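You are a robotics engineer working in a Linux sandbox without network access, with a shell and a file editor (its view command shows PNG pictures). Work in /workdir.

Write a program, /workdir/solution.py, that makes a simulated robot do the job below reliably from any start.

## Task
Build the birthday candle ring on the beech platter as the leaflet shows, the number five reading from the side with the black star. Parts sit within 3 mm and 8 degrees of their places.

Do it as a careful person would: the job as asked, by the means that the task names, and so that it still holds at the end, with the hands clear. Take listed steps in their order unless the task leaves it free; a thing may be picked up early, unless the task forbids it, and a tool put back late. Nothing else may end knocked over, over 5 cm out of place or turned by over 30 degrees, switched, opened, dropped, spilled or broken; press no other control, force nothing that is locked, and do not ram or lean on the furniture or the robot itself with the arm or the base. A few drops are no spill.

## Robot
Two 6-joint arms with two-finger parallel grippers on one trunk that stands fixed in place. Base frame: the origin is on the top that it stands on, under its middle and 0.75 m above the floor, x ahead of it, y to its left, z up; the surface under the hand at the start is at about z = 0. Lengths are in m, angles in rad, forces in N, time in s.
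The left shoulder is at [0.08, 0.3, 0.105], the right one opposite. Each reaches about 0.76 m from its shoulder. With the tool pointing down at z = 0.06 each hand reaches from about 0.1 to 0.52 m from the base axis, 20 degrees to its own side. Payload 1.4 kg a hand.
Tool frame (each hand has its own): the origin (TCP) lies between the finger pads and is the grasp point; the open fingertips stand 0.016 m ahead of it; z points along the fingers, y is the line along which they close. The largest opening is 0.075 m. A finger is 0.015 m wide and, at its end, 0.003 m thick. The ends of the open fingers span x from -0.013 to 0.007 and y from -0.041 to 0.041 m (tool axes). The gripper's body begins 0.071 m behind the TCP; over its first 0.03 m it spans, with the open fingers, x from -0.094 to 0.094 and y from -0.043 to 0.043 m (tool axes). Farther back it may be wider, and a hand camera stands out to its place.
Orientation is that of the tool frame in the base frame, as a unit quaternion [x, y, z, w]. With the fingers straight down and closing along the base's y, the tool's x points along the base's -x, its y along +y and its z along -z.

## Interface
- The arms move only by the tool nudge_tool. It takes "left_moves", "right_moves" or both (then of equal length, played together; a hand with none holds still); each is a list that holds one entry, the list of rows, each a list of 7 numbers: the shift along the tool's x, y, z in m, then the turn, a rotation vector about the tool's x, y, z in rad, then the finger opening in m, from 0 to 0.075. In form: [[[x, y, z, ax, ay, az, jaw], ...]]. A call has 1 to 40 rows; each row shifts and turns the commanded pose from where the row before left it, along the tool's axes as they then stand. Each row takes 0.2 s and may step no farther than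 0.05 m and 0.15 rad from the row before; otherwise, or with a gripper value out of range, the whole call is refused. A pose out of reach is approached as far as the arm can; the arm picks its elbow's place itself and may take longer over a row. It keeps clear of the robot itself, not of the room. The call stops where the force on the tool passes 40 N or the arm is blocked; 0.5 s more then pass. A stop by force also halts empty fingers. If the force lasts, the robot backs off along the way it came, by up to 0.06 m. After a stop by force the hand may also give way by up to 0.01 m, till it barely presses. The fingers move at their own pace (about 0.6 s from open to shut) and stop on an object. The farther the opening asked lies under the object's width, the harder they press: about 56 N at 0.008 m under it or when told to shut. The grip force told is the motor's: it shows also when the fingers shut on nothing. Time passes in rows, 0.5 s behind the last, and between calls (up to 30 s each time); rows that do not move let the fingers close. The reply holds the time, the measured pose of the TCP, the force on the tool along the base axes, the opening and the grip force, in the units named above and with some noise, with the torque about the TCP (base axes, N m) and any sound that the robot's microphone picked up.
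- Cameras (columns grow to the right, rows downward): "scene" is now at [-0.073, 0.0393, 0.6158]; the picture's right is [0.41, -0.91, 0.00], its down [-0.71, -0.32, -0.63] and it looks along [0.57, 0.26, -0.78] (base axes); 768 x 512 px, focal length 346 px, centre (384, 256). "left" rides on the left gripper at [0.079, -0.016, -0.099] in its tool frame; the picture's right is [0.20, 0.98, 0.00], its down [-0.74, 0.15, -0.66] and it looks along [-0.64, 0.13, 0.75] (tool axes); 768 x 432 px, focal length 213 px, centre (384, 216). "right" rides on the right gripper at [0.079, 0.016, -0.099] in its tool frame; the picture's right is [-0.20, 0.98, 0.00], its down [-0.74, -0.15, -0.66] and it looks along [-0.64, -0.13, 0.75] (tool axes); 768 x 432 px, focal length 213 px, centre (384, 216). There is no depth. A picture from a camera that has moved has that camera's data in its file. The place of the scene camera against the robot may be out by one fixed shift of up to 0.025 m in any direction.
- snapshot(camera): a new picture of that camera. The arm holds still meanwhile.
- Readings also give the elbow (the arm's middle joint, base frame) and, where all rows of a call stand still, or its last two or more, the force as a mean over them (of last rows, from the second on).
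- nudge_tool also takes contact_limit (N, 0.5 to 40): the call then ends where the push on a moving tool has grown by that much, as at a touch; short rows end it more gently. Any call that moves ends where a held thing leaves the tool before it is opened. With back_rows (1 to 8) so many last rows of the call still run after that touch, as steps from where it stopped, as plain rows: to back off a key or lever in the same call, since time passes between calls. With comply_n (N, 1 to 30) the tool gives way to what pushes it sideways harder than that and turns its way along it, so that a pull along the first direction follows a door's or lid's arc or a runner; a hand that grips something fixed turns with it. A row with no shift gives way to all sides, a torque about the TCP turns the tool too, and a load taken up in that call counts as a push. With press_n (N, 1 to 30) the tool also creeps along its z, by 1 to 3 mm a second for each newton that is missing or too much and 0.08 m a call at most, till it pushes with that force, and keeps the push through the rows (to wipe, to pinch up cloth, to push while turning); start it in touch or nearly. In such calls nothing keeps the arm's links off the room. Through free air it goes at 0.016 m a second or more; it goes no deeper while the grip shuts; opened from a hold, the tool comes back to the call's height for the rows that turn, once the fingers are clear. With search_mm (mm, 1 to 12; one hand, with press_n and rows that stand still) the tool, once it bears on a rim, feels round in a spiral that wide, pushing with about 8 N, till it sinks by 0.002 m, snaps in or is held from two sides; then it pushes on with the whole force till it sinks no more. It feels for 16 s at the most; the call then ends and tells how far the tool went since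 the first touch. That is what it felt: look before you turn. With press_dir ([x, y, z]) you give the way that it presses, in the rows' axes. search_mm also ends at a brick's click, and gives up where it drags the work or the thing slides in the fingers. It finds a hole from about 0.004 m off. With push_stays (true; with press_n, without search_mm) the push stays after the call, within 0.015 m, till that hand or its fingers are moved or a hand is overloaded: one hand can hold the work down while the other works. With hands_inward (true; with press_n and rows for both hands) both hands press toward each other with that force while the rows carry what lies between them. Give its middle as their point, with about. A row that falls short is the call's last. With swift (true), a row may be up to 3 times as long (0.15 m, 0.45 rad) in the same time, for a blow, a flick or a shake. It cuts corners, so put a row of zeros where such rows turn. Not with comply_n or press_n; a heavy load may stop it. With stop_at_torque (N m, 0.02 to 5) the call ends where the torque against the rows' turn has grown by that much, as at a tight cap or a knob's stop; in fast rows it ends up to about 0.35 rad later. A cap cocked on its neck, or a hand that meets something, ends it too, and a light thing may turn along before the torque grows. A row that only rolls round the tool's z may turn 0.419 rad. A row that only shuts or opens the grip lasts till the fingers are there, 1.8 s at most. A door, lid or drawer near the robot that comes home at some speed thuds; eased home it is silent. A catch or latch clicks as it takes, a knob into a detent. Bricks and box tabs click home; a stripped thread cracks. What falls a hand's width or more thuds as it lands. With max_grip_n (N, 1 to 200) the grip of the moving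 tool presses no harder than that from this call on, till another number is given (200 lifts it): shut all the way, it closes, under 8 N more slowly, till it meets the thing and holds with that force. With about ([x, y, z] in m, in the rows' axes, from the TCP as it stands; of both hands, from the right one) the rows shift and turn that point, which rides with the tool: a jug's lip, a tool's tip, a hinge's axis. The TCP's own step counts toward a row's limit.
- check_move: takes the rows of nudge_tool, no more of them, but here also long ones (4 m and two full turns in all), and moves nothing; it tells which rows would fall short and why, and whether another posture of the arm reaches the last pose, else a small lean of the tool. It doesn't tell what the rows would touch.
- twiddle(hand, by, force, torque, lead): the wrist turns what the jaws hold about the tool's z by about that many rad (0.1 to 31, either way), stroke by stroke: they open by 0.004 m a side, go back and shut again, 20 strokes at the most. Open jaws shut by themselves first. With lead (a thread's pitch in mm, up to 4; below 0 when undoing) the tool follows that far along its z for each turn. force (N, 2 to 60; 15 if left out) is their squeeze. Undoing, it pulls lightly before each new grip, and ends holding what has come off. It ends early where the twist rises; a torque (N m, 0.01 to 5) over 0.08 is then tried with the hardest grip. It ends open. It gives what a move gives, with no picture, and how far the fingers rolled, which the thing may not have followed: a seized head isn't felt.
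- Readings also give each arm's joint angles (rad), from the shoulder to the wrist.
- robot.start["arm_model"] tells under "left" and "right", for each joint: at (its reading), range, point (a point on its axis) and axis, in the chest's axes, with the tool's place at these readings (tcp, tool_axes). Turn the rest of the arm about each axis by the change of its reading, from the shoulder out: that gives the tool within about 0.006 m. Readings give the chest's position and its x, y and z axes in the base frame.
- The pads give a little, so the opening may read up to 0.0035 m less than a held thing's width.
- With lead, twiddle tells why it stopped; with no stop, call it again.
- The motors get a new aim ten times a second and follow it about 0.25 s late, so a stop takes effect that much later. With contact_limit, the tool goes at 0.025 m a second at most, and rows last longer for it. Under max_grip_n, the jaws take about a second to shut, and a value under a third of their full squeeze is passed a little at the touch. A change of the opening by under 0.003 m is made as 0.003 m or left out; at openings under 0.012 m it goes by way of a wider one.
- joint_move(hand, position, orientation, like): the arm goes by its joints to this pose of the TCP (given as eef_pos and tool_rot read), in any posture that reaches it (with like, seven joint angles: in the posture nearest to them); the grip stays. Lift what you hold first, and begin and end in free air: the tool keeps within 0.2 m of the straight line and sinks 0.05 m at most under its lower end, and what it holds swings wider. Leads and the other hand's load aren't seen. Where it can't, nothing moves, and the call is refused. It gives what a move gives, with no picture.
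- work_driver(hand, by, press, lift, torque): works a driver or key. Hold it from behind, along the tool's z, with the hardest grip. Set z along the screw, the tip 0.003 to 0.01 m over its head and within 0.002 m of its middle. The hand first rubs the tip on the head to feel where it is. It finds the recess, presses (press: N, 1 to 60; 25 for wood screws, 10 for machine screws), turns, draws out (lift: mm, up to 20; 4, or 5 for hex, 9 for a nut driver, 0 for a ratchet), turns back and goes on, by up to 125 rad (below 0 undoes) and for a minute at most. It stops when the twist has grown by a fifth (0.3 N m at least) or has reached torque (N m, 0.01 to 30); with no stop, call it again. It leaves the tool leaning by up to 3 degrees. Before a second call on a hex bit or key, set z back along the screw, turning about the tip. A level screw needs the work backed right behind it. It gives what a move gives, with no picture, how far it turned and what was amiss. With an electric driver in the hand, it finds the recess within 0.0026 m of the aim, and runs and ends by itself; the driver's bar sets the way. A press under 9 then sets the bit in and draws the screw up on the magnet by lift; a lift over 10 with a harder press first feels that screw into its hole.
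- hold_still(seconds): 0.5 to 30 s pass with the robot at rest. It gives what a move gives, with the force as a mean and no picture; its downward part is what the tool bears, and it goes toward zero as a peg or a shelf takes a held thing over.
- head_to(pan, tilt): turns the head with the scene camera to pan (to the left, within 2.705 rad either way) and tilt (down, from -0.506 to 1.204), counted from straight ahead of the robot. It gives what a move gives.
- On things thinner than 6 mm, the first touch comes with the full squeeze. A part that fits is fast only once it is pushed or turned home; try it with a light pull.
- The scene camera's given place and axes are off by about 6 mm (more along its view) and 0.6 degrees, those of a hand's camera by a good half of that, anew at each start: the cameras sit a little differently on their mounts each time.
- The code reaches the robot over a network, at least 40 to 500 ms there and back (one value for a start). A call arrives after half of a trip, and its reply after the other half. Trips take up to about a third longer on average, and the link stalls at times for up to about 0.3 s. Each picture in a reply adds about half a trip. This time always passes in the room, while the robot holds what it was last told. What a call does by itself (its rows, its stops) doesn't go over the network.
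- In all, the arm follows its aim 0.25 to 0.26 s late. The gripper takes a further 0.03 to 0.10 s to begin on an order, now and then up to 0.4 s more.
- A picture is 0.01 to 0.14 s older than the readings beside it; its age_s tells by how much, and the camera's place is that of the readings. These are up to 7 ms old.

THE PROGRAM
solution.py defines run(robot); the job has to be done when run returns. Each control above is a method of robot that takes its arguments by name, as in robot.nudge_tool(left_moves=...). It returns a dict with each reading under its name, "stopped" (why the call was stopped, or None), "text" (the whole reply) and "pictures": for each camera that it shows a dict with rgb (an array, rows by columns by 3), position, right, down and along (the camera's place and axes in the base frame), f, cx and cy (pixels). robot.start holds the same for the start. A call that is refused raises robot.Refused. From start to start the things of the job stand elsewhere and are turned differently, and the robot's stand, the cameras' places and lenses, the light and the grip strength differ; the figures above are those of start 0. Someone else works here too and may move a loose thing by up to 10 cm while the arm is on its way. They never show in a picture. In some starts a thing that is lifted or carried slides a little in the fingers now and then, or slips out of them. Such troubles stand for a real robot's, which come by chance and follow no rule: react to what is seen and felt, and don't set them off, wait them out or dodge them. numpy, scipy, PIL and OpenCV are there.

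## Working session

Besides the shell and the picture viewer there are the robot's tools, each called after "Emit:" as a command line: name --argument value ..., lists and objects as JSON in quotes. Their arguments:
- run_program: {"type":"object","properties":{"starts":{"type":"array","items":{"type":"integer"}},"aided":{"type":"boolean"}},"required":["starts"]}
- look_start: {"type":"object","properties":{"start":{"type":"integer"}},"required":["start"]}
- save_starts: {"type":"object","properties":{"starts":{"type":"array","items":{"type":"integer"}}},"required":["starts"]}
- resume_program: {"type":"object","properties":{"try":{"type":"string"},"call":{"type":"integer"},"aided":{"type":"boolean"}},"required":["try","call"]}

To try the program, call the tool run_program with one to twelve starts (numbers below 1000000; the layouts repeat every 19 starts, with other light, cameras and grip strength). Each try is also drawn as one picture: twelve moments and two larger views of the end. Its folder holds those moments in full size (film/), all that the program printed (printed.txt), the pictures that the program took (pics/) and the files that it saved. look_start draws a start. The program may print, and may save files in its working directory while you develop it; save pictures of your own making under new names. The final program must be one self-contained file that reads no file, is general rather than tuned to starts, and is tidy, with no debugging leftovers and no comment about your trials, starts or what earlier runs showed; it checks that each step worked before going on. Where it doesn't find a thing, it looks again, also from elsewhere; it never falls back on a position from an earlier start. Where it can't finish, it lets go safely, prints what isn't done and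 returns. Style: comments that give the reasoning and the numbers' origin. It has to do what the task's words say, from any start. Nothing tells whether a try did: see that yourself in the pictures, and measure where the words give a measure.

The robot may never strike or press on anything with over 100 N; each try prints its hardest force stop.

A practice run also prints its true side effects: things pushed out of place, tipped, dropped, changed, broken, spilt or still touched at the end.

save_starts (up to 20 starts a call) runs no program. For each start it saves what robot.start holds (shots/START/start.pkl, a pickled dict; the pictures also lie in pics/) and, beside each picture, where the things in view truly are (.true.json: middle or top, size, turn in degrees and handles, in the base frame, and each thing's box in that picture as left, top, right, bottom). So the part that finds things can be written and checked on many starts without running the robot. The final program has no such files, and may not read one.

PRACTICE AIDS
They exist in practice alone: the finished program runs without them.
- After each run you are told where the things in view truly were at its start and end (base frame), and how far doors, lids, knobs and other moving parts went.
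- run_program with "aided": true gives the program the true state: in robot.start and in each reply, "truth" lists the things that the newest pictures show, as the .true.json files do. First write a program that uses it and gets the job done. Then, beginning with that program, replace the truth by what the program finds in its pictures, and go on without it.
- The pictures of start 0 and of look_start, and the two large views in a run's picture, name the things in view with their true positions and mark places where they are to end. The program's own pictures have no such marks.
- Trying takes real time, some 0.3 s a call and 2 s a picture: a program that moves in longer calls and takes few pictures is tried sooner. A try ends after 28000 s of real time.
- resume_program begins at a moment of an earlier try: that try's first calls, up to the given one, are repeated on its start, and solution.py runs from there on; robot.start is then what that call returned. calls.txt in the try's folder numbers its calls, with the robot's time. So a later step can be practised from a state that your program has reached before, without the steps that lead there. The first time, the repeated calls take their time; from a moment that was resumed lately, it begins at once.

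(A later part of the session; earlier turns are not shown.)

```bash
cd /workdir; cat src/30_models.py src/50_calibration.py
```

```text
# ======================================================================================
# The kit and its parts. Sizes (mm) were measured by fitting these models to hand-camera
# pictures from many sides. The program works in the kit's frame: origin on the table
# under the platter's middle, x away from the black star, y to the left, z up.
# ======================================================================================

BOARD_TOP, PLATTER_TOP, SLOT_TOP, PEG_TOP, QUARTER_THICK = 11.0, 29.2, 41.1, 34.2, 18.0
RING_RADIUS = 83.0      # pegs below and holes above share this circle, 45 degrees apart
QUARTER_OUT = 76.0      # a quarter's own origin lies this far from its arc's centre, under its centroid
STEM = 10.0             # cups and figures stand on round stems of this length
BORE = 14.0             # how deep a candle goes into its cup


def on_ring(degrees, radius=RING_RADIUS):
    return radius * np.cos(degrees * DEG), radius * np.sin(degrees * DEG)


def slot_frame(x, y, z0, z1, rim):
    return Prism(box(-5 - rim, 5 + rim, -15 - rim, 15 + rim) + (x, y), z0, z1, sharp="top sides",
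                 holes=[box(-5.25, 5.25, -15.25, 15.25) + (x, y)])


def rack(outline, top, holes, radius):
    return Prism(outline, BOARD_TOP, top, holes=[circle(radius, *hole) for hole in holes], sharp="top sides")


CUP_RACK, CANDLE_RACK = [(-110, 102 + 54 * k) for k in range(5)], [(-66, -140 - 44 * k) for k in range(5)]
FIGURE_RACK, FIVE_RACK = [(-132, -170 - 73 * k) for k in range(3)], [(-132, -95)]
BOARD = Body(Shape([
    Prism(box(-159.7, 139.3, -339.5, 339.5), 0, BOARD_TOP, sharp="top"),
    slot_frame(*FIVE_RACK[0], BOARD_TOP, 22.2, 5.7),
    rack(box(-124.7, -95.2, 85.1, 334.7), 21.2, CUP_RACK, 8.3),
    rack(box(-78.7, -53.3, -330.8, -125.2), 27, CANDLE_RACK, 6.7),
    rack(box(-146.7, -117.3, -332.4, -153.3), 21, FIGURE_RACK, 8.4),
], spacing=1.5 * MM), np.eye(4))
STAR = np.array([on_ring(36 * k, 5.4 if k % 2 else 12.8) for k in range(10)]) + (-42, 0)
PLATTER = Shape([
    Prism(circle(110), BOARD_TOP, PLATTER_TOP, sharp="top", rounded=(0, 1.8)),
    Prism(STAR, PLATTER_TOP - 0.4, PLATTER_TOP + 0.4, sharp="top"),
    slot_frame(0, 0, PLATTER_TOP, SLOT_TOP, 6.4),
    *[Prism(circle(7.9, *on_ring(22.5 + 45 * k)), PLATTER_TOP, PEG_TOP, sharp="top") for k in range(8)],
], spacing=1.5 * MM)
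KIT = [BOARD, Body(PLATTER, np.eye(4))]   # as it is handed over; the platter lies loose and may shift

# Flat figures are drawn as seen from the front (the star's side): u to the right, v up.
UPRIGHT = pose(rotation=[[0, 0, -1], [-1, 0, 0], [0, 1, 0]])
ACROSS_FACES, ACROSS_SIDES = turn(2, 90 * DEG), np.eye(3)   # frames whose y is the fingers' closing line
ON_BACK, ON_FRONT, ON_HEAD = turn(1, 90 * DEG), turn(1, -90 * DEG), turn(1, 180 * DEG)


def mirrored(half):
    half = np.array(half, float)
    return np.r_[half, (half * (-1, 1))[half[:, 0] > 0][::-1]]


def flat(outline, thickness, paint="wood"):
    return Prism(outline, -thickness / 2, thickness / 2, paint, frame=UPRIGHT)


class Kind:
    """One kind of part. Its own z points up when it is in place, with the origin in its foot.
    rests: how it can stand or lie on a flat top, the upright way first.
    grips: where the pads may take it: (point in mm, frame whose y they close along, width in mm, cost).
    pinches: grips that sit askew and serve only to fetch it from where no square grip can get.
    rack: the holes (mm) that are meant to hold it on the board.
    turns: in how many steps of a full turn about z it looks the same (24 stands for round)."""

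    def __init__(self, name, paint, prisms, rests, grips, turns, rack=(), pinches=()):
        self.name, self.paint, self.shape, self.turns = name, paint, Shape(prisms), turns
        self.grips, self.pinches = grips, pinches
        self.spins = pose(rotation=turn(2, np.arange(turns) * 2 * np.pi / turns))
        self.skin = np.vstack([prism.skin(3 * MM) for prism in prisms])
        points = np.random.default_rng(0).uniform(self.shape.low, self.shape.high, (4000, 3))
        depth = np.min([prism.distance(points) for prism in prisms if prism.paint == paint], 0)
        self.core = points[depth < -1.5 * MM][:80]   # well inside the painted volume
        self.rests = [self.resting(R) for R in rests]
        self.leanings = [self.resting(turn(1, a * DEG)) for a in range(15, 180 if turns > 1 else 360, 15)]
        self.seats = [level(x * MM, y * MM, BOARD_TOP * MM) for x, y in rack]

    def alike(self, T, like):
        """Of the poses in which the part looks as it does at T, the one that is nearest to `like`."""
        R = T[:3, :3].T @ like[:3, :3]
        angle, step = np.arctan2(R[1, 0] - R[0, 1], R[0, 0] + R[1, 1]), 2 * np.pi / self.turns
        return T @ level(yaw=angle if self.turns > 2 else step * round(angle / step))

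    def resting(self, R):
        """The pose with this attitude that has the middle over the origin and the lowest point at z = 0."""
        return pose((*-(R @ self.shape.middle)[:2], -(self.skin @ R[2]).min()), R)


def quarter(paint):
    arcs = np.r_[circle(100, -QUARTER_OUT, 0, -44.4, 44.4), circle(66.1, -QUARTER_OUT, 0, 44.4, -44.4)]
    holes = [circle(8.15, *np.subtract(on_ring(a), (QUARTER_OUT, 0))) for a in (-22.5, 22.5)]
    grips = [((*np.subtract(on_ring(a, 83), (QUARTER_OUT, 0)), 10), turn(2, (90 + a) * DEG), 34, abs(a) / 20)
             for a in (0, -12, 12, -32, 32)]
    return Kind(paint + " quarter", paint, [Prism(arcs, 0, QUARTER_THICK, paint, holes, rounded=(0.9, 0))], [np.eye(3)], grips, 1)


def stem(paint):
    return Prism(circle(7.8), 0, STEM, paint, rounded=(1.2, 0))


def figure(name, paint, outline, thickness, widest):
    prisms = [flat(outline, thickness, paint), Prism(circle(11), STEM, 14, rounded=(0.8, 0)), stem("wood")]
    grips = [((0, 0, 27), ACROSS_FACES, thickness, 0), ((0, 0, 36), ACROSS_FACES, thickness, 0.3),
             ((0, 0, widest[0]), ACROSS_SIDES, widest[1], 3)]
    return Kind(name, paint, prisms, [np.eye(3), turn(1, 97 * DEG)], grips, 2, FIGURE_RACK)   # the collar props it


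PETALS = np.array([(13.1 + 6.6 * abs(np.cos(3 * a))) * np.array([np.sin(a), np.cos(a)]) + (0, 30.5)
                   for a in np.arange(-160, 161, 5) * DEG])
DIGIT = np.r_[[(-14.6, 44.5), (-14.6, 77.9), (15.8, 77.9), (15.8, 68.4), (-5.4, 68.4)],
              circle(18.8, -0.9, 37.2, 103, -154), circle(9.1, -0.9, 37.2, -154, 125)]

RED, YELLOW, BLUE, GREEN = QUARTERS = [quarter(paint) for paint in ("red", "yellow", "blue", "green")]
HEART = figure("heart", "pink", mirrored([(2, 14), (11.2, 23.8), (17, 29.5), (19.5, 34.8), (20.1, 37.5), (18.7, 42.1),
                                          (14.9, 45.7), (11.1, 46.9), (6.8, 46.7), (3.2, 44.4), (0, 39.8)]), 12, (37, 40))
TREE = figure("tree", "teal", mirrored([(18.5, 14.7), (6.7, 27.5), (13.5, 27.5), (3.9, 39.5), (8.5, 39.5), (0, 52.2)]),
              11.7, (16, 37))
FLOWER = figure("flower", "orange", np.r_[PETALS, [(5, 14), (-5, 14)]], 11.5, (40, 35))
FIVE = Kind("five", "purple",
            [flat(DIGIT, 11.7, "purple"), flat(box(-19, 19, 13.7, 19.9), 13.7), flat(box(-14.5, 14.5, 0, 13.7), 9)],
            [np.eye(3), ON_BACK, ON_FRONT],
            [((0, 0, 48), ACROSS_FACES, 11.7, 0), ((0, 0, 54), ACROSS_FACES, 11.7, 0.3),
             ((0, -0.6, 73), ACROSS_SIDES, 30.4, 3), ((0, 0, 18), ACROSS_SIDES, 38, 3.5)], 1, FIVE_RACK)
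CUP = Kind("cup", "brass", [Prism(circle(12), STEM, 26.2, "brass", [circle(6.1)], rounded=(0.7, 0)), stem("brass")],
           [np.eye(3), ON_BACK, ON_HEAD], [((0, 0, 19.5), ACROSS_SIDES, 24, 0), ((0, 0, 15), ACROSS_SIDES, 24, 0.7)], 24,
           CUP_RACK, [((0, 0, 20), turn(0, cant * DEG), 25, abs(cant) / 8) for cant in (-20, -10, 10, 20)])   # it topples at 25
CANDLE = Kind("candle", "wax", [Prism(circle(6.1), 0, 65.8, "wax", sharp="sides bottom"), Cone(6.1, 65.8, 75, "wax")],
              [np.eye(3), ON_BACK], [((0, 0, 38), ACROSS_SIDES, 12, 0), ((0, 0, 54), ACROSS_SIDES, 12, 0.4)], 24,
              CANDLE_RACK)


class Part(Body):
    def __init__(self, kind, T):
        super().__init__(kind.shape, T)
        self.kind, self.place = kind, None   # place: the Place that it has been put in


class Place:
    """Where a part is to go: at `seat` on the thing in the place `on`, or in the kit's frame.
    depth: how far (mm) the part sinks from the first touch of the rims until it is home."""

    def __init__(self, name, kind, seat, depth, on=None):
        self.name, self.kind, self.seat, self.depth, self.on, self.part = name, kind, seat, depth * MM, on, None

    @property
    def pose(self):
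        return self.on.part.pose @ self.seat if self.on else self.seat

    @property
    def is_open(self):
        return self.part is None and self.on.part is not None

    def takes(self, T):
        """Whether a part at T is in this place: within two thirds of the 3 mm and 8 degrees allowed."""
        miss = step_to(T, self.kind.alike(self.pose, T))
        return size(miss[:3]) < 2 * MM and size(miss[3:]) < 5.3 * DEG


def leaflet_steps(platter):
    """The places in the order of the leaflet's steps 2 to 7; step 1 is the bare platter. Angles count
    to the left from the side opposite the star."""
    base = Place("platter", None, np.eye(4), 0)
    base.part = platter
    ring = {a: Place(kind.name, kind, level(*np.multiply(on_ring(a, QUARTER_OUT), MM), PLATTER_TOP * MM, a * DEG),
                     PEG_TOP - PLATTER_TOP, base) for kind, a in ((RED, 45), (YELLOW, -45), (BLUE, 135), (GREEN, -135))}

    def hole(kind, a):
        middle = min(ring, key=lambda b: abs(a - b))
        x, y = on_ring(a - middle)
        seat = level(*np.array([x - QUARTER_OUT, y, QUARTER_THICK - STEM]) * MM, -middle * DEG)   # parallel to the five
        return Place(f"{kind.name} at {a} degrees", kind, seat, STEM, ring[middle])

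    five = Place("five", FIVE, level(z=PLATTER_TOP * MM), SLOT_TOP - PLATTER_TOP, base)
    cups = [hole(CUP, a) for a in (22.5, -22.5, 67.5, -67.5, -157.5)]
    figures = [hole(FLOWER, 157.5), hole(TREE, -112.5), hole(HEART, 112.5)]
    candles = [Place("candle in the " + cup.name, CANDLE, level(z=(26 - BORE) * MM), BORE, cup) for cup in cups]
    return [*ring.values(), five, *cups, *figures, *candles]


# ======================================================================================
# The hand and the arm as solids, measured from the cameras' pictures of each other.
# ======================================================================================

OPEN = 0.075
MOUNT = {"left": pose(np.array([79.06, -16.47, -100.0]) * MM, Rotation.from_rotvec([-0.5997, -0.4871, 1.3038]).as_matrix()),
         "right": pose(np.array([79.12, 16.33, -98.6]) * MM, Rotation.from_rotvec([-0.5142, -0.6323, 1.6894]).as_matrix())}

# A finger is a wedge with a flat front. Sections across it (tool axes, mm): z, x of its back, thickness.
FINGER_FRONT = 6.7
FINGER = np.array([(15.9, -4.7, 2.55), (0, -18.5, 5.3), (-11, -28.5, 7.3), (-38, -53.3, 18.6), (-45, -70, 24),
                   (-52, -90, 28), (-72, -97, 28)])
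FINGER_HULLS = [Hull([(x, w, z) for z, back, thick in FINGER[k:k + 2] for x in (FINGER_FRONT, back) for w in (0, thick)])
                for k in range(len(FINGER) - 1)]
PALM_HULL = Hull([(x, y, z) for x in (-97, 13) for y in (-47, 47) for z in (-57, -190)])


def finger_balls():
    """Rows of x, y, z, radius on the finger at +y, less than a candle's width apart. The radius is the
    room that the finger needs: 2 mm at the tip, more higher up, where a lean of the hand tells more."""
    balls = []
    for z in (15.9, 11, 5, -2, -10, -19, -28, -38, -46, -54, -66):
        back, thick = (np.interp(-z, -FINGER[:, 0], FINGER[:, k]) for k in (1, 2))
        balls += [(x, w, z, 2 + 0.06 * (15.9 - z)) for w in np.linspace(0, thick, 2 + (thick > 15))
                  for x in np.linspace(back, FINGER_FRONT, int((FINGER_FRONT - back) / (9 - z / 5)) + 2)]
    return np.array(balls) * MM


FINGER_BALLS = finger_balls()
PALM_BALLS = np.array([(x, y, -80, 28) for x in (-77, -44, -11) for y in (-26, 0, 26)]          # rails
                      + [(-44, 0, z, 38) for z in (-115, -145, -175)]                           # motors
                      + [(x, 0, -114, 18) for x in (10, 35, 60)]) * MM                          # camera stalk


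def ball_row(start, end, radius, spacing=35):
    centres = np.linspace(start, end, int(size(np.subtract(end, start)) / spacing) + 2)
    return np.c_[centres, np.full(len(centres), radius)] * MM


def trunk(pole, half_length, half_width, height):
    """The head's pole and the arms' feet, in the base frame."""
    feet = [Prism(box(-half_length, half_length, -half_width, half_width) + base[:2] / MM, 0, height) for base in ARM_BASE.values()]
    return Shape([Prism(circle(pole, -5, 0), 0, 700), *feet], spacing=0.02)


# Balls in the frames of arm_frames: column, upper arm, forearm and wrist.
LINK_BALLS = [ball_row((0, 0, -85), (0, 0, -50), 38),
              np.r_[ball_row((0, 0, 0), (0, 0, 25), 44), ball_row((0, 0, 70), (0, 0, 220), 32)],
              np.r_[ball_row((0, 0, 0), (-60, 0, 10), 48), ball_row((-47, 0, 60), (-9, 0, 215), 35)],
              np.r_[ball_row((0, 0, 0), (0, 0, -25), 42), ball_row((55, 0, -74), (0, 0, -74), 42)]]
TRUNK = trunk(55, 37, 100, 8)

# The robot's guard halts a hand that comes near the trunk or an upper arm. It goes by the readings and by
# solids of its own; the ones here are fitted to the answers of check_move and match them to about 5 mm.
GUARDED_TRUNK = trunk(41, 30, 106, 59)
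GUARDED_ARM = np.r_[ball_row((15, 0, 29), (-33, 0, 250), 35, 17), np.array([(2, 0, 2, 46)]) * MM]


def guarded_hand(hand, jaw):
    half = jaw / MM / 2
    side = np.array([(-1.5, half + 23, 9, 10), (-34, half + 12, -17, 12), (-73, 41, -70, 28), (-10, 44, -60, 25)])
    camera = (78, 19 * np.sign(MOUNT[hand][1, 3]), -114, 20)
    return np.vstack([side, side * (1, -1, 1, 1), camera, (-42, 0, -117, 33), (-47, 0, -183, 38)]) * MM


def hand_balls(hand, jaw):
    """Rows of x, y, z, radius in the tool's frame."""
    finger = FINGER_BALLS + (0, jaw / 2, 0, 0)
    camera = np.r_[MOUNT[hand][:3, 3] + (0.01, 0, -0.011), 0.025]
    return np.vstack([finger, finger * (1, -1, 1, 1), PALM_BALLS, camera])


def moved_balls(T, balls):
    centres = apply(T, balls[:, :3])
    return np.concatenate([centres, np.broadcast_to(balls[:, 3:], centres.shape[:-1] + (1,))], -1)


def pair_clearance(a, b):
    """The least gap between two sets of balls; the first may be a stack of sets."""
    squares = (a[..., :3] ** 2).sum(-1)[..., None] + (b[..., :3] ** 2).sum(-1)[..., None, :]
    squares = squares - 2 * a[..., :3] @ np.swapaxes(b[..., :3], -1, -2)
    return (np.sqrt(np.maximum(squares, 0)) - a[..., 3:] - b[..., None, :, 3]).min((-1, -2))


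# ======================================================================================
# Calibration. The motors' readings are off by a fixed angle in each joint and by a sag
# that grows with the joint's load, and each camera sits a little off on its mount. Every
# picture of the kit shows where the camera truly is, and a Kalman filter learns the rest.
# ======================================================================================

LINK_MASSES = [(1, 1.4, (0, 0, 0.13)), (2, 1.0, (0, 0, 0.13)), (3, 0.45, (0, 0, -0.05)), (4, 0.4, (0, 0, 0)),
               (5, 0.7, (0, 0, -0.07))]   # frame, kg, centre: rough, as the filter scales the sag anyway


BACKLASH = 0.003   # rad either way, in the swing joint: the only long lever that gravity doesn't hold to one side


def joint_loads(hand, q):
    """The torque (N m) of gravity about each joint."""
    frames, loads = arm_frames(hand, q), np.zeros(np.shape(q))
    for link, mass, centre in LINK_MASSES:
        point = frames[link][..., :3, :3] @ centre + frames[link][..., :3, 3]
        for joint in range(1, min(link, 4) + 1):
            lever, axis = point - frames[joint][..., :3, 3], frames[joint][..., :3, 0 if joint == 4 else 1]
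            loads[..., joint] += 9.81 * mass * (lever[..., 0] * axis[..., 1] - lever[..., 1] * axis[..., 0])
    return loads


class Calibration:
    """State: the step of the arm's base from its first estimate in the kit's frame, six joint offsets,
    six sags (rad for each N m) and the step of the camera from its nominal mount."""

    def __init__(self, hand, base):
        sag = np.array([0, 0.05, 0.13, 0.5, 0.6, 0]) * DEG
        self.hand, self.first_base, self.state = hand, level(*base[:2, 3], 0, yaw_of(base)), np.r_[np.zeros(12), sag, np.zeros(6)]
        self.slack = 0.0   # where the swing joint stands within its backlash
        # Standard deviations after the data sheet: wrists off by some degrees, cameras by some mm.
        self.covariance = np.diag(np.r_[15 * MM, 15 * MM, 4 * MM, np.array([0.5, 0.7, 1, 0.7, 0.7, 0.7, 3, 3, 3]) * DEG,
                                        0.6 * sag + 1e-6, [3.5 * MM] * 3, [0.3 * DEG] * 3] ** 2)

    def base(self):
        return nudged(self.first_base, self.state[:6])

    def stand(self, first_q):
        """Where the robot truly stands. The TCP is read truly at the start pose, so the fitted
        base is off by what the joint offsets move it there."""
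        base = self.base()
        drift = tool_pose(self.hand, first_q + self.state[6:12]) - tool_pose(self.hand, first_q)
        return level(*apply(base, drift[:3, 3])[:2], 0, yaw_of(base))

    def mount(self):
        return nudged(MOUNT[self.hand], self.state[18:])

    def joint_errors(self, q):
        return self.state[6:12] + self.state[12:18] * joint_loads(self.hand, q) + (self.slack, 0, 0, 0, 0, 0)

    def frames(self, q):
        """Where links and tool truly are, in the kit's frame, when the joints read q."""
        base = self.base()
        return [base @ frame for frame in arm_frames(self.hand, q + self.joint_errors(q))]

    def joints(self, T):
        """The readings at which the tool truly is at T."""
        true = joints_for(self.hand, inv(self.base()) @ T)
        return true - self.joint_errors(true - self.state[6:12])

    def room(self, q):
        """The limits hold for the readings and for the true angles alike."""
        return np.minimum(joint_room(q), joint_room(q + self.joint_errors(q)) + 0.03)

    def camera(self, q):
        return self.frames(q)[-1] @ self.mount()

    def expect(self, model):
        """A pose that follows from the state, and its steps for each unit of the state."""
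        now, state, columns = model(), self.state, []
        for change in np.eye(len(state)) * 1e-5:
            self.state = state + change
            columns.append(step_to(now, model()) / 1e-5)
        self.state = state
        return now, np.array(columns).T

    def learn(self, expected, rates, measured, noise):
        gain = self.covariance @ rates.T @ np.linalg.inv(rates @ self.covariance @ rates.T + noise)
        self.state = self.state + gain @ step_to(expected, measured)
        self.covariance = self.covariance - gain @ rates @ self.covariance
```

```bash
cd /workdir; cat src/65_cell.py src/90_run.py
```

```text
# ======================================================================================
# The workplace: what is known of it, and looking at it
# ======================================================================================

# The back of a chair stands beyond the board's left end. Until they are found, the leaflet counts as a wall
# behind the board and the dish as a block along its right end.
CHAIR = Body(Shape([Prism(box(-330, 500, 425, 800), 0, 140)], spacing=0.05), np.eye(4))
UNSEEN_LEAFLET = Body(LEAFLET, level(0.17, -0.05))
UNSEEN_DISH = Body(Shape([Prism(box(-120, 400, -800, -360), 0, 70)], spacing=0.05), np.eye(4))
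ARM_NOISE = np.linalg.inv(trust_of(0.8, 0.3))   # what the calibration leaves unexplained from pose to pose
# Where parts may lie: on and around the board.
GROUND = np.mgrid[-0.28:0.2:0.04, -0.38:0.4:0.04, 0.02:0.03].reshape(3, -1).T


def board_in(view):
    """The board's pose, but for a half turn: the wood-coloured rectangle in a top view made from the picture."""
    cell, corner = 0.005, np.array([-0.2, -0.8])
    ground = np.concatenate([np.stack(np.mgrid[:200, :380], -1) * cell + corner, np.full((200, 380, 1), BOARD_TOP * MM)], -1)
    red, green, blue = np.moveaxis(np.log(view.sample(view.rgb, view.project(ground)) + 4.0), -1, 0)
    seen = view.shows(ground.reshape(-1, 3)).reshape(red.shape)
    warm, yellow = (c - np.median(c[seen]) for c in (red - green, green - blue))   # most of the room is grey
    wood = (warm > 0.05) & (warm < 0.4) & (yellow > 0.2) & (yellow < 0.9)
    votes, best = (np.where(wood, 1.0, -0.5) * seen).astype(np.float32), None
    offsets = np.stack(np.mgrid[-80:81, -80:81], -1) * cell
    half, middle = (BOARD.shape.high - BOARD.shape.low)[:2] / 2, BOARD.shape.middle * (1, 1, 0)
    for yaw in np.arange(-90, 90, 2) * DEG:
        outside = (np.abs(offsets @ turn(2, yaw)[:2, :2]) - half).max(-1)
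        scores = cv2.filter2D(votes, -1, np.where(outside < 0, 1.0, -1.0 * (outside < 0.03)), borderType=cv2.BORDER_CONSTANT)
        if best is None or scores.max() > best[0]:
            best = scores.max(), corner + cell * np.array(np.unravel_index(scores.argmax(), scores.shape)), yaw
    return [level(*best[1], 0, best[2] + half_turn) @ pose(-middle) for half_turn in (0, np.pi)]


class Cell:
    def __init__(self, robot):
        self.robot = robot
        self.base = self.stand = np.eye(4)   # the robot's place as the head's camera tells it, and as the hands' do
        self.arms = [Arm(self, hand) for hand in HANDS]
        self.platter = Body(PLATTER, np.eye(4))
        self.places, self.parts, self.lost = leaflet_steps(self.platter), [], []
        self.floor = TALLEST   # while parts are being looked for, the hands stay above them all
        self.leaflet, self.dish, self.working = UNSEEN_LEAFLET, UNSEEN_DISH, None
        self.rng = np.random.default_rng(0)
        for arm in self.arms:
            arm.read(robot.start)
            arm.first_q = arm.q

    def handicap(self, arm):
        """Changing arms takes time, and more so the first time."""
        return 0 if arm is self.working else 0.5 if arm.pictures else 1.5

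    def call(self, control, **arguments):
        reply = getattr(self.robot, control)(**arguments)
        for arm in self.arms:
            arm.read(reply)
            if arm.held:
                arm.held.pose = arm.tool @ arm.grip
        return reply

    def bodies(self):
        return [BOARD, self.platter, *self.parts]

    def obstacles(self, *without):
        held = [arm.held for arm in self.arms]
        fixed = [BOARD, self.platter, CHAIR, self.dish, self.leaflet, Body(TRUNK, self.stand)]
        return [body for body in fixed + self.parts if body not in without and body not in held]

    def clearance(self, balls, bodies):
        """The room left by each of a stack of sets of balls."""
        centres, radii = balls[..., :3].reshape(-1, 3), balls[..., 3].ravel()
        room = np.minimum(centres[:, 2] - radii - self.floor, FAR)
        for body in bodies:
            corners = apply(body.pose, np.array(np.meshgrid(*zip(body.shape.low, body.shape.high))).reshape(3, -1).T)
            near = np.flatnonzero(centres[:, 2] - radii < corners[:, 2].max() + FAR)
            for axis in (1, 0):
                beyond = np.abs(centres[near, axis] - corners[:, axis].mean()) - np.ptp(corners[:, axis]) / 2
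                near = near[beyond < radii[near] + FAR]
            if len(near):
                room[near] = np.minimum(room[near], body.distance(centres[near], radii[near].max() + FAR) - radii[near])
        return room.reshape(balls.shape[:-1]).min(-1)

    def robot_balls(self, looking=None):
        """What hides things from the head's camera, or from that of the arm `looking`."""
        balls = []
        for arm in self.arms:
            links, hand = arm.balls(arm.q, arm.gap)
            balls += links[:3] if arm is looking else [*links, hand[::6] + (0, 0, 0, 0.004), hand[-len(PALM_BALLS) - 1:]]
        return np.vstack(balls)

    def locate(self, view, covariance, good_enough):
        """Locates the view's camera. Loose parts are less well known than the board and what is built on it,
        so they serve only where little else is seen."""
        bodies, marks = self.bodies(), [BOARD, *self.riders(self.platter)]
        if sum(len(view.edges_of(mark, bodies, 3)[0]) for mark in marks) < 300:
            marks = [body for body in bodies if all(body is not arm.held for arm in self.arms)]
        return locate_camera(view, marks, bodies, covariance, good_enough)

    def find_kit(self):
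        """Folds both arms away from the table, then finds the board with the head's camera, turning the head if need be."""
        for arm in self.arms:
            folded = PARKED[arm.hand] * (0, 1, 1, 1, 1, 1)
            arm.send(tool_pose(arm.hand, arm.path([arm.q, folded, PARKED[arm.hand]], 0.024)))
        for pan in (None, 0.0, 0.8, -0.8):
            if pan is not None:
                self.call("head_to", pan=pan, tilt=1.0)
            picture = self.robot.snapshot(camera="scene")["pictures"]["scene"]
            camera, balls, found = camera_of(picture), self.robot_balls(), []
            for board in board_in(View(picture, camera, balls)):
                view = View(picture, inv(board) @ camera, moved_balls(inv(board), balls))
                found.append((self.locate(view, np.linalg.inv(trust_of(12, 1)), 0.6), view))
            fit, view = max(found, key=lambda pair: pair[0].support)
            if fit.support > 0.53 and fit.count > 300:
                self.base = self.stand = view.camera @ inv(camera)
                for arm in self.arms:
                    arm.calibration = Calibration(arm.hand, self.base)
                self.working = min(self.arms, key=lambda arm: size(apply(self.base, ARM_BASE[arm.hand])))
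                return
        raise Trouble("the board with the platter isn't to be seen")

    def look_from_head(self):
        picture = self.robot.snapshot(camera="scene")["pictures"]["scene"]
        view = View(picture, self.base @ camera_of(picture), self.robot_balls())
        view.located = self.locate(view, np.linalg.inv(trust_of(12, 0.8)), 0.6).support > 0.45
        view.colours = Colours(view, self.bodies(), np.zeros(2))
        return view

    def look(self, arm):
        """A picture from the arm's camera, with that camera located. It trims the arm's pose and calibration,
        and parts that it shows to be gone are struck off."""
        picture = self.robot.snapshot(camera=arm.hand)["pictures"][arm.hand]
        calibration = arm.calibration
        arm.read_joints(joints_for(arm.hand, camera_of(picture) @ inv(MOUNT[arm.hand])))
        expected, rates = calibration.expect(lambda: calibration.camera(arm.q))
        view = View(picture, expected, self.robot_balls(arm), calibration.mount(), arm.gap)
        known, covariance = arm.pictures > 2, rates @ calibration.covariance @ rates.T + 4 * ARM_NOISE
        fit = self.locate(view, covariance, 0.5 if known else 0.65)
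        view.located = fit.support > 0.4 and fit.count > (150 if known else 300)
        if view.located:
            calibration.learn(expected, rates, fit.pose, ARM_NOISE + 9 * np.linalg.inv(fit.information + np.eye(6)))
            arm.pictures += 1
            if known:
                arm.trim = step_to(calibration.frames(arm.q)[-1], view.camera @ inv(calibration.mount()))
        else:
            view.camera = arm.tool @ calibration.mount()
        if arm.held:
            arm.held.pose = arm.tool @ arm.grip
        view.mount, view.colours = calibration.mount(), Colours(view, self.bodies(), arm.cast)
        arm.cast = view.colours.cast
        for part in [part for part in self.parts if view.located and part is not arm.held]:
            sight, paint = presence(part, view, self.bodies())
            if sight > 0.5 and paint < 0.15 and fit_part(part, [view], self.bodies(), SEATED, FINE).support < 0.25:
                self.lose(part)
        return view

    def riders(self, body):
        """The body and all that has been put on it."""
        above = [place.part for place in self.places if place.part and place.on.part is body]
        return [body] + [rider for part in above for rider in self.riders(part)]

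    def track(self, body, views, *searches):
        """Fits the platter, a quarter or a cup, with what stands on it; if the fit is good, moves them all and
        returns True. searches: (shift in mm that is to be expected, reaches); a later one has to fit clearly better."""
        group = self.riders(body)
        sights = [(view, *view.edges_of(member, self.bodies())) for view in views for member in group]
        fits = [Fit(sights, body.pose, body.pose, trust_of((shift, shift, 0.02), (0.02, 0.02, shift / 2)), reaches)
                for shift, reaches in searches]
        fit = fits[np.argmax([fit.support - 0.05 * k for k, fit in enumerate(fits)])]
        if fit.support > 0.35:
            move = level(*fit.pose[:2, 3], body.pose[2, 3], yaw_of(fit.pose)) @ np.linalg.inv(body.pose)
            for member in group:
                member.pose = move @ member.pose
        return fit.support > 0.35

    def track_platter(self, views):
        return self.track(self.platter, views, (1, (3,) + FINE), (10, COARSE + FINE))

    def lose(self, part):
        """Strikes off a part whose pose is no longer known, and what stood on it."""
        if part in self.parts:
            self.parts.remove(part)
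            self.lost.append(part)
        for rider in self.riders(part)[1:]:
            self.lose(rider)
        if part.place:
            part.place.part = part.place = None

    def learn_mount(self, arm, views):
        """The fingers' outlines show how the camera sits on the hand."""
        nominal, calibration = MOUNT[arm.hand], arm.calibration
        sights = [(View({"rgb": v.rgb, "f": v.f, "cx": v.centre[0] + 0.5, "cy": v.centre[1] + 0.5}, nominal),
                   *finger_edges(nominal, v.gap)) for v in views]
        fit = Fit(sights, nominal, nominal, trust_of(3, 0.3) * len(views), (6, 5, 4, 3) + FINE)
        if fit.support > 0.4:
            expected, rates = calibration.expect(calibration.mount)
            noise = np.linalg.inv(fit.information / len(views) + np.eye(6)) + np.linalg.inv(trust_of(0.2, 0.03))
            calibration.learn(expected, rates, nominal @ inv(fit.pose) @ nominal, noise)

    def look_at(self, arm, points, weights, earlier):
        """Takes the arm to where its camera sees the most of the weighted points, from near by, from another
        side than the earlier views and with enough of the kit in the picture to locate it, and looks."""
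        q = self.rng.uniform((-2, -0.9, 0.9, 0.5, -0.7, -1.9), (2, 1.0, 2.6, 1.48, 0.7, 1.9), (6000, 6))
        tools = arm.calibration.frames(q)[-1]
        lowest = 0.11 if arm.pictures > 2 else 0.14   # uncalibrated, the tool may be 25 mm off
        usable = (tools[:, 2, 3] > lowest) & (tools[:, 2, 3] < 0.22) & (tilt_of(tools) > 130 * DEG)
        q, cameras = q[usable], tools[usable] @ MOUNT[arm.hand]

        def worth(points):
            """1 for a point seen steeply from 0.25 m or less, falling off beyond; 0 behind the hand or outside."""
            x, y, z = np.moveaxis(apply(inv(cameras), points), -1, 0)
            seen = (np.abs(x) < 1.5 * z) & (np.abs(y) < 0.9 * z) & ((y < -0.25 * z) | (np.abs(x) > 0.85 * z))
            distance = size(np.stack([x, y, z], -1))
            return seen * np.minimum(0.25 / distance, 1) ** 2 * np.minimum(1.25 * cameras[:, 2, 3:] / distance, 1)

        kit = worth(np.r_[BOARD.shape.points, PLATTER.points][::60]).mean(1)
        merit = worth(points) @ weights * np.minimum(kit / 0.3, 1) ** 2 * (1 - 0.05 * np.abs(q - arm.q).max(1))
        for view in earlier:
            merit *= 1 - 0.6 * np.exp(-(size(cameras[:, :3, 3] - view.eye) / 0.1) ** 2)
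        q = q[np.argsort(-merit)[:150]]
        for goal in q[arm.clearance(q, arm.jaw, self.obstacles(), arm.load()) > 0.015][:3]:
            try:
                arm.travel(goal)
                return self.look(arm)
            except Trouble:
                continue
        raise Trouble("no place to look from")

    def look_round(self, arm, weights, count):
        """Located views of the ground; its weights fall where it has been seen well."""
        views = []
        while sum(view.located for view in views) < count and len(views) < count + 3:
            views.append(self.look_at(arm, GROUND, weights, views))
            weights *= 1 - 0.8 * views[-1].shows(GROUND) * sharpness(views[-1], GROUND)
        return [view for view in views if view.located]

    def turn_to(self, arm, weights=None):
        """Parks the other arm. If this one hasn't worked yet, it is calibrated by looking round; returns those views."""
        if arm is not self.working:
            self.working.travel(PARKED[self.working.hand])
            self.working = arm
        if arm.pictures > 3:
            return []
        arm.jaw = OPEN
        views = self.look_round(arm, np.ones(len(GROUND)) if weights is None else weights, 5)
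        if len(views) < 4:
            raise Trouble(f"the {arm.hand} camera can't make out the board")
        self.learn_mount(arm, views)
        if not arm.other.pictures:
            self.stand = arm.calibration.stand(arm.first_q)
            arm.other.calibration = Calibration(arm.other.hand, self.stand)
        return views

    def missing(self):
        kinds = [place.kind for place in self.places]
        for part in self.parts:
            kinds.remove(part.kind)
        return kinds

    def search(self):
        """Looks round, first where parts were last seen and then wherever little has been seen, until all are found."""
        self.working.rise()
        self.floor, votes = TALLEST, Votes({kind.paint for kind in self.missing()})
        weights = 0.1 + np.max([size(GROUND - part.middle) < 0.13 for part in self.lost] + [0 * GROUND[:, 0]], 0)
        try:
            for attempt in range(5):
                arm = self.working
                if attempt:
                    arm = max(self.arms, key=lambda arm: weights @ np.exp(-size(GROUND - apply(self.base, ARM_BASE[arm.hand])) / 0.2))
                views = self.turn_to(arm, weights) + self.look_round(arm, weights, 3) + [self.look_from_head()]
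                for view in views:
                    if view.located:
                        votes.add(view)
                self.track_platter(votes.views)
                if self.leaflet is UNSEEN_LEAFLET:
                    self.leaflet = find_leaflet(votes.views) or UNSEEN_LEAFLET
                if self.dish is UNSEEN_DISH:
                    self.dish = find_dish(votes.views) or UNSEEN_DISH
                for kind in dict.fromkeys(self.missing()):
                    if kind.paint in votes.sums:
                        self.find(kind, votes)
                if not any(kind.paint in votes.sums for kind in self.missing()):
                    break
        finally:
            self.floor, self.lost = 0, []

    def find(self, kind, votes):
        places = [place for place in self.places if place.kind is kind and place.is_open]
        seats = [(place.pose, 0.5) for place in places if self.lost] + [(seat, 0.35) for seat in kind.seats if kind.turns > 2]
        for part in votes.find(kind, self.missing().count(kind), self.bodies(), seats):
            self.parts.append(part)
            for place in places:
                if place.takes(part.pose):
                    place.part, part.place = part, place


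def run(robot):
    cell = Cell(robot)
    try:
        build(cell)
        cell.working.travel(PARKED[cell.working.hand])
    except (Trouble, robot.Refused) as trouble:
        print("stopped:", trouble)
    undone = [place.name for place in cell.places if not place.part]
    print("not done: " + ", ".join(undone) if undone else "the ring is built")
```

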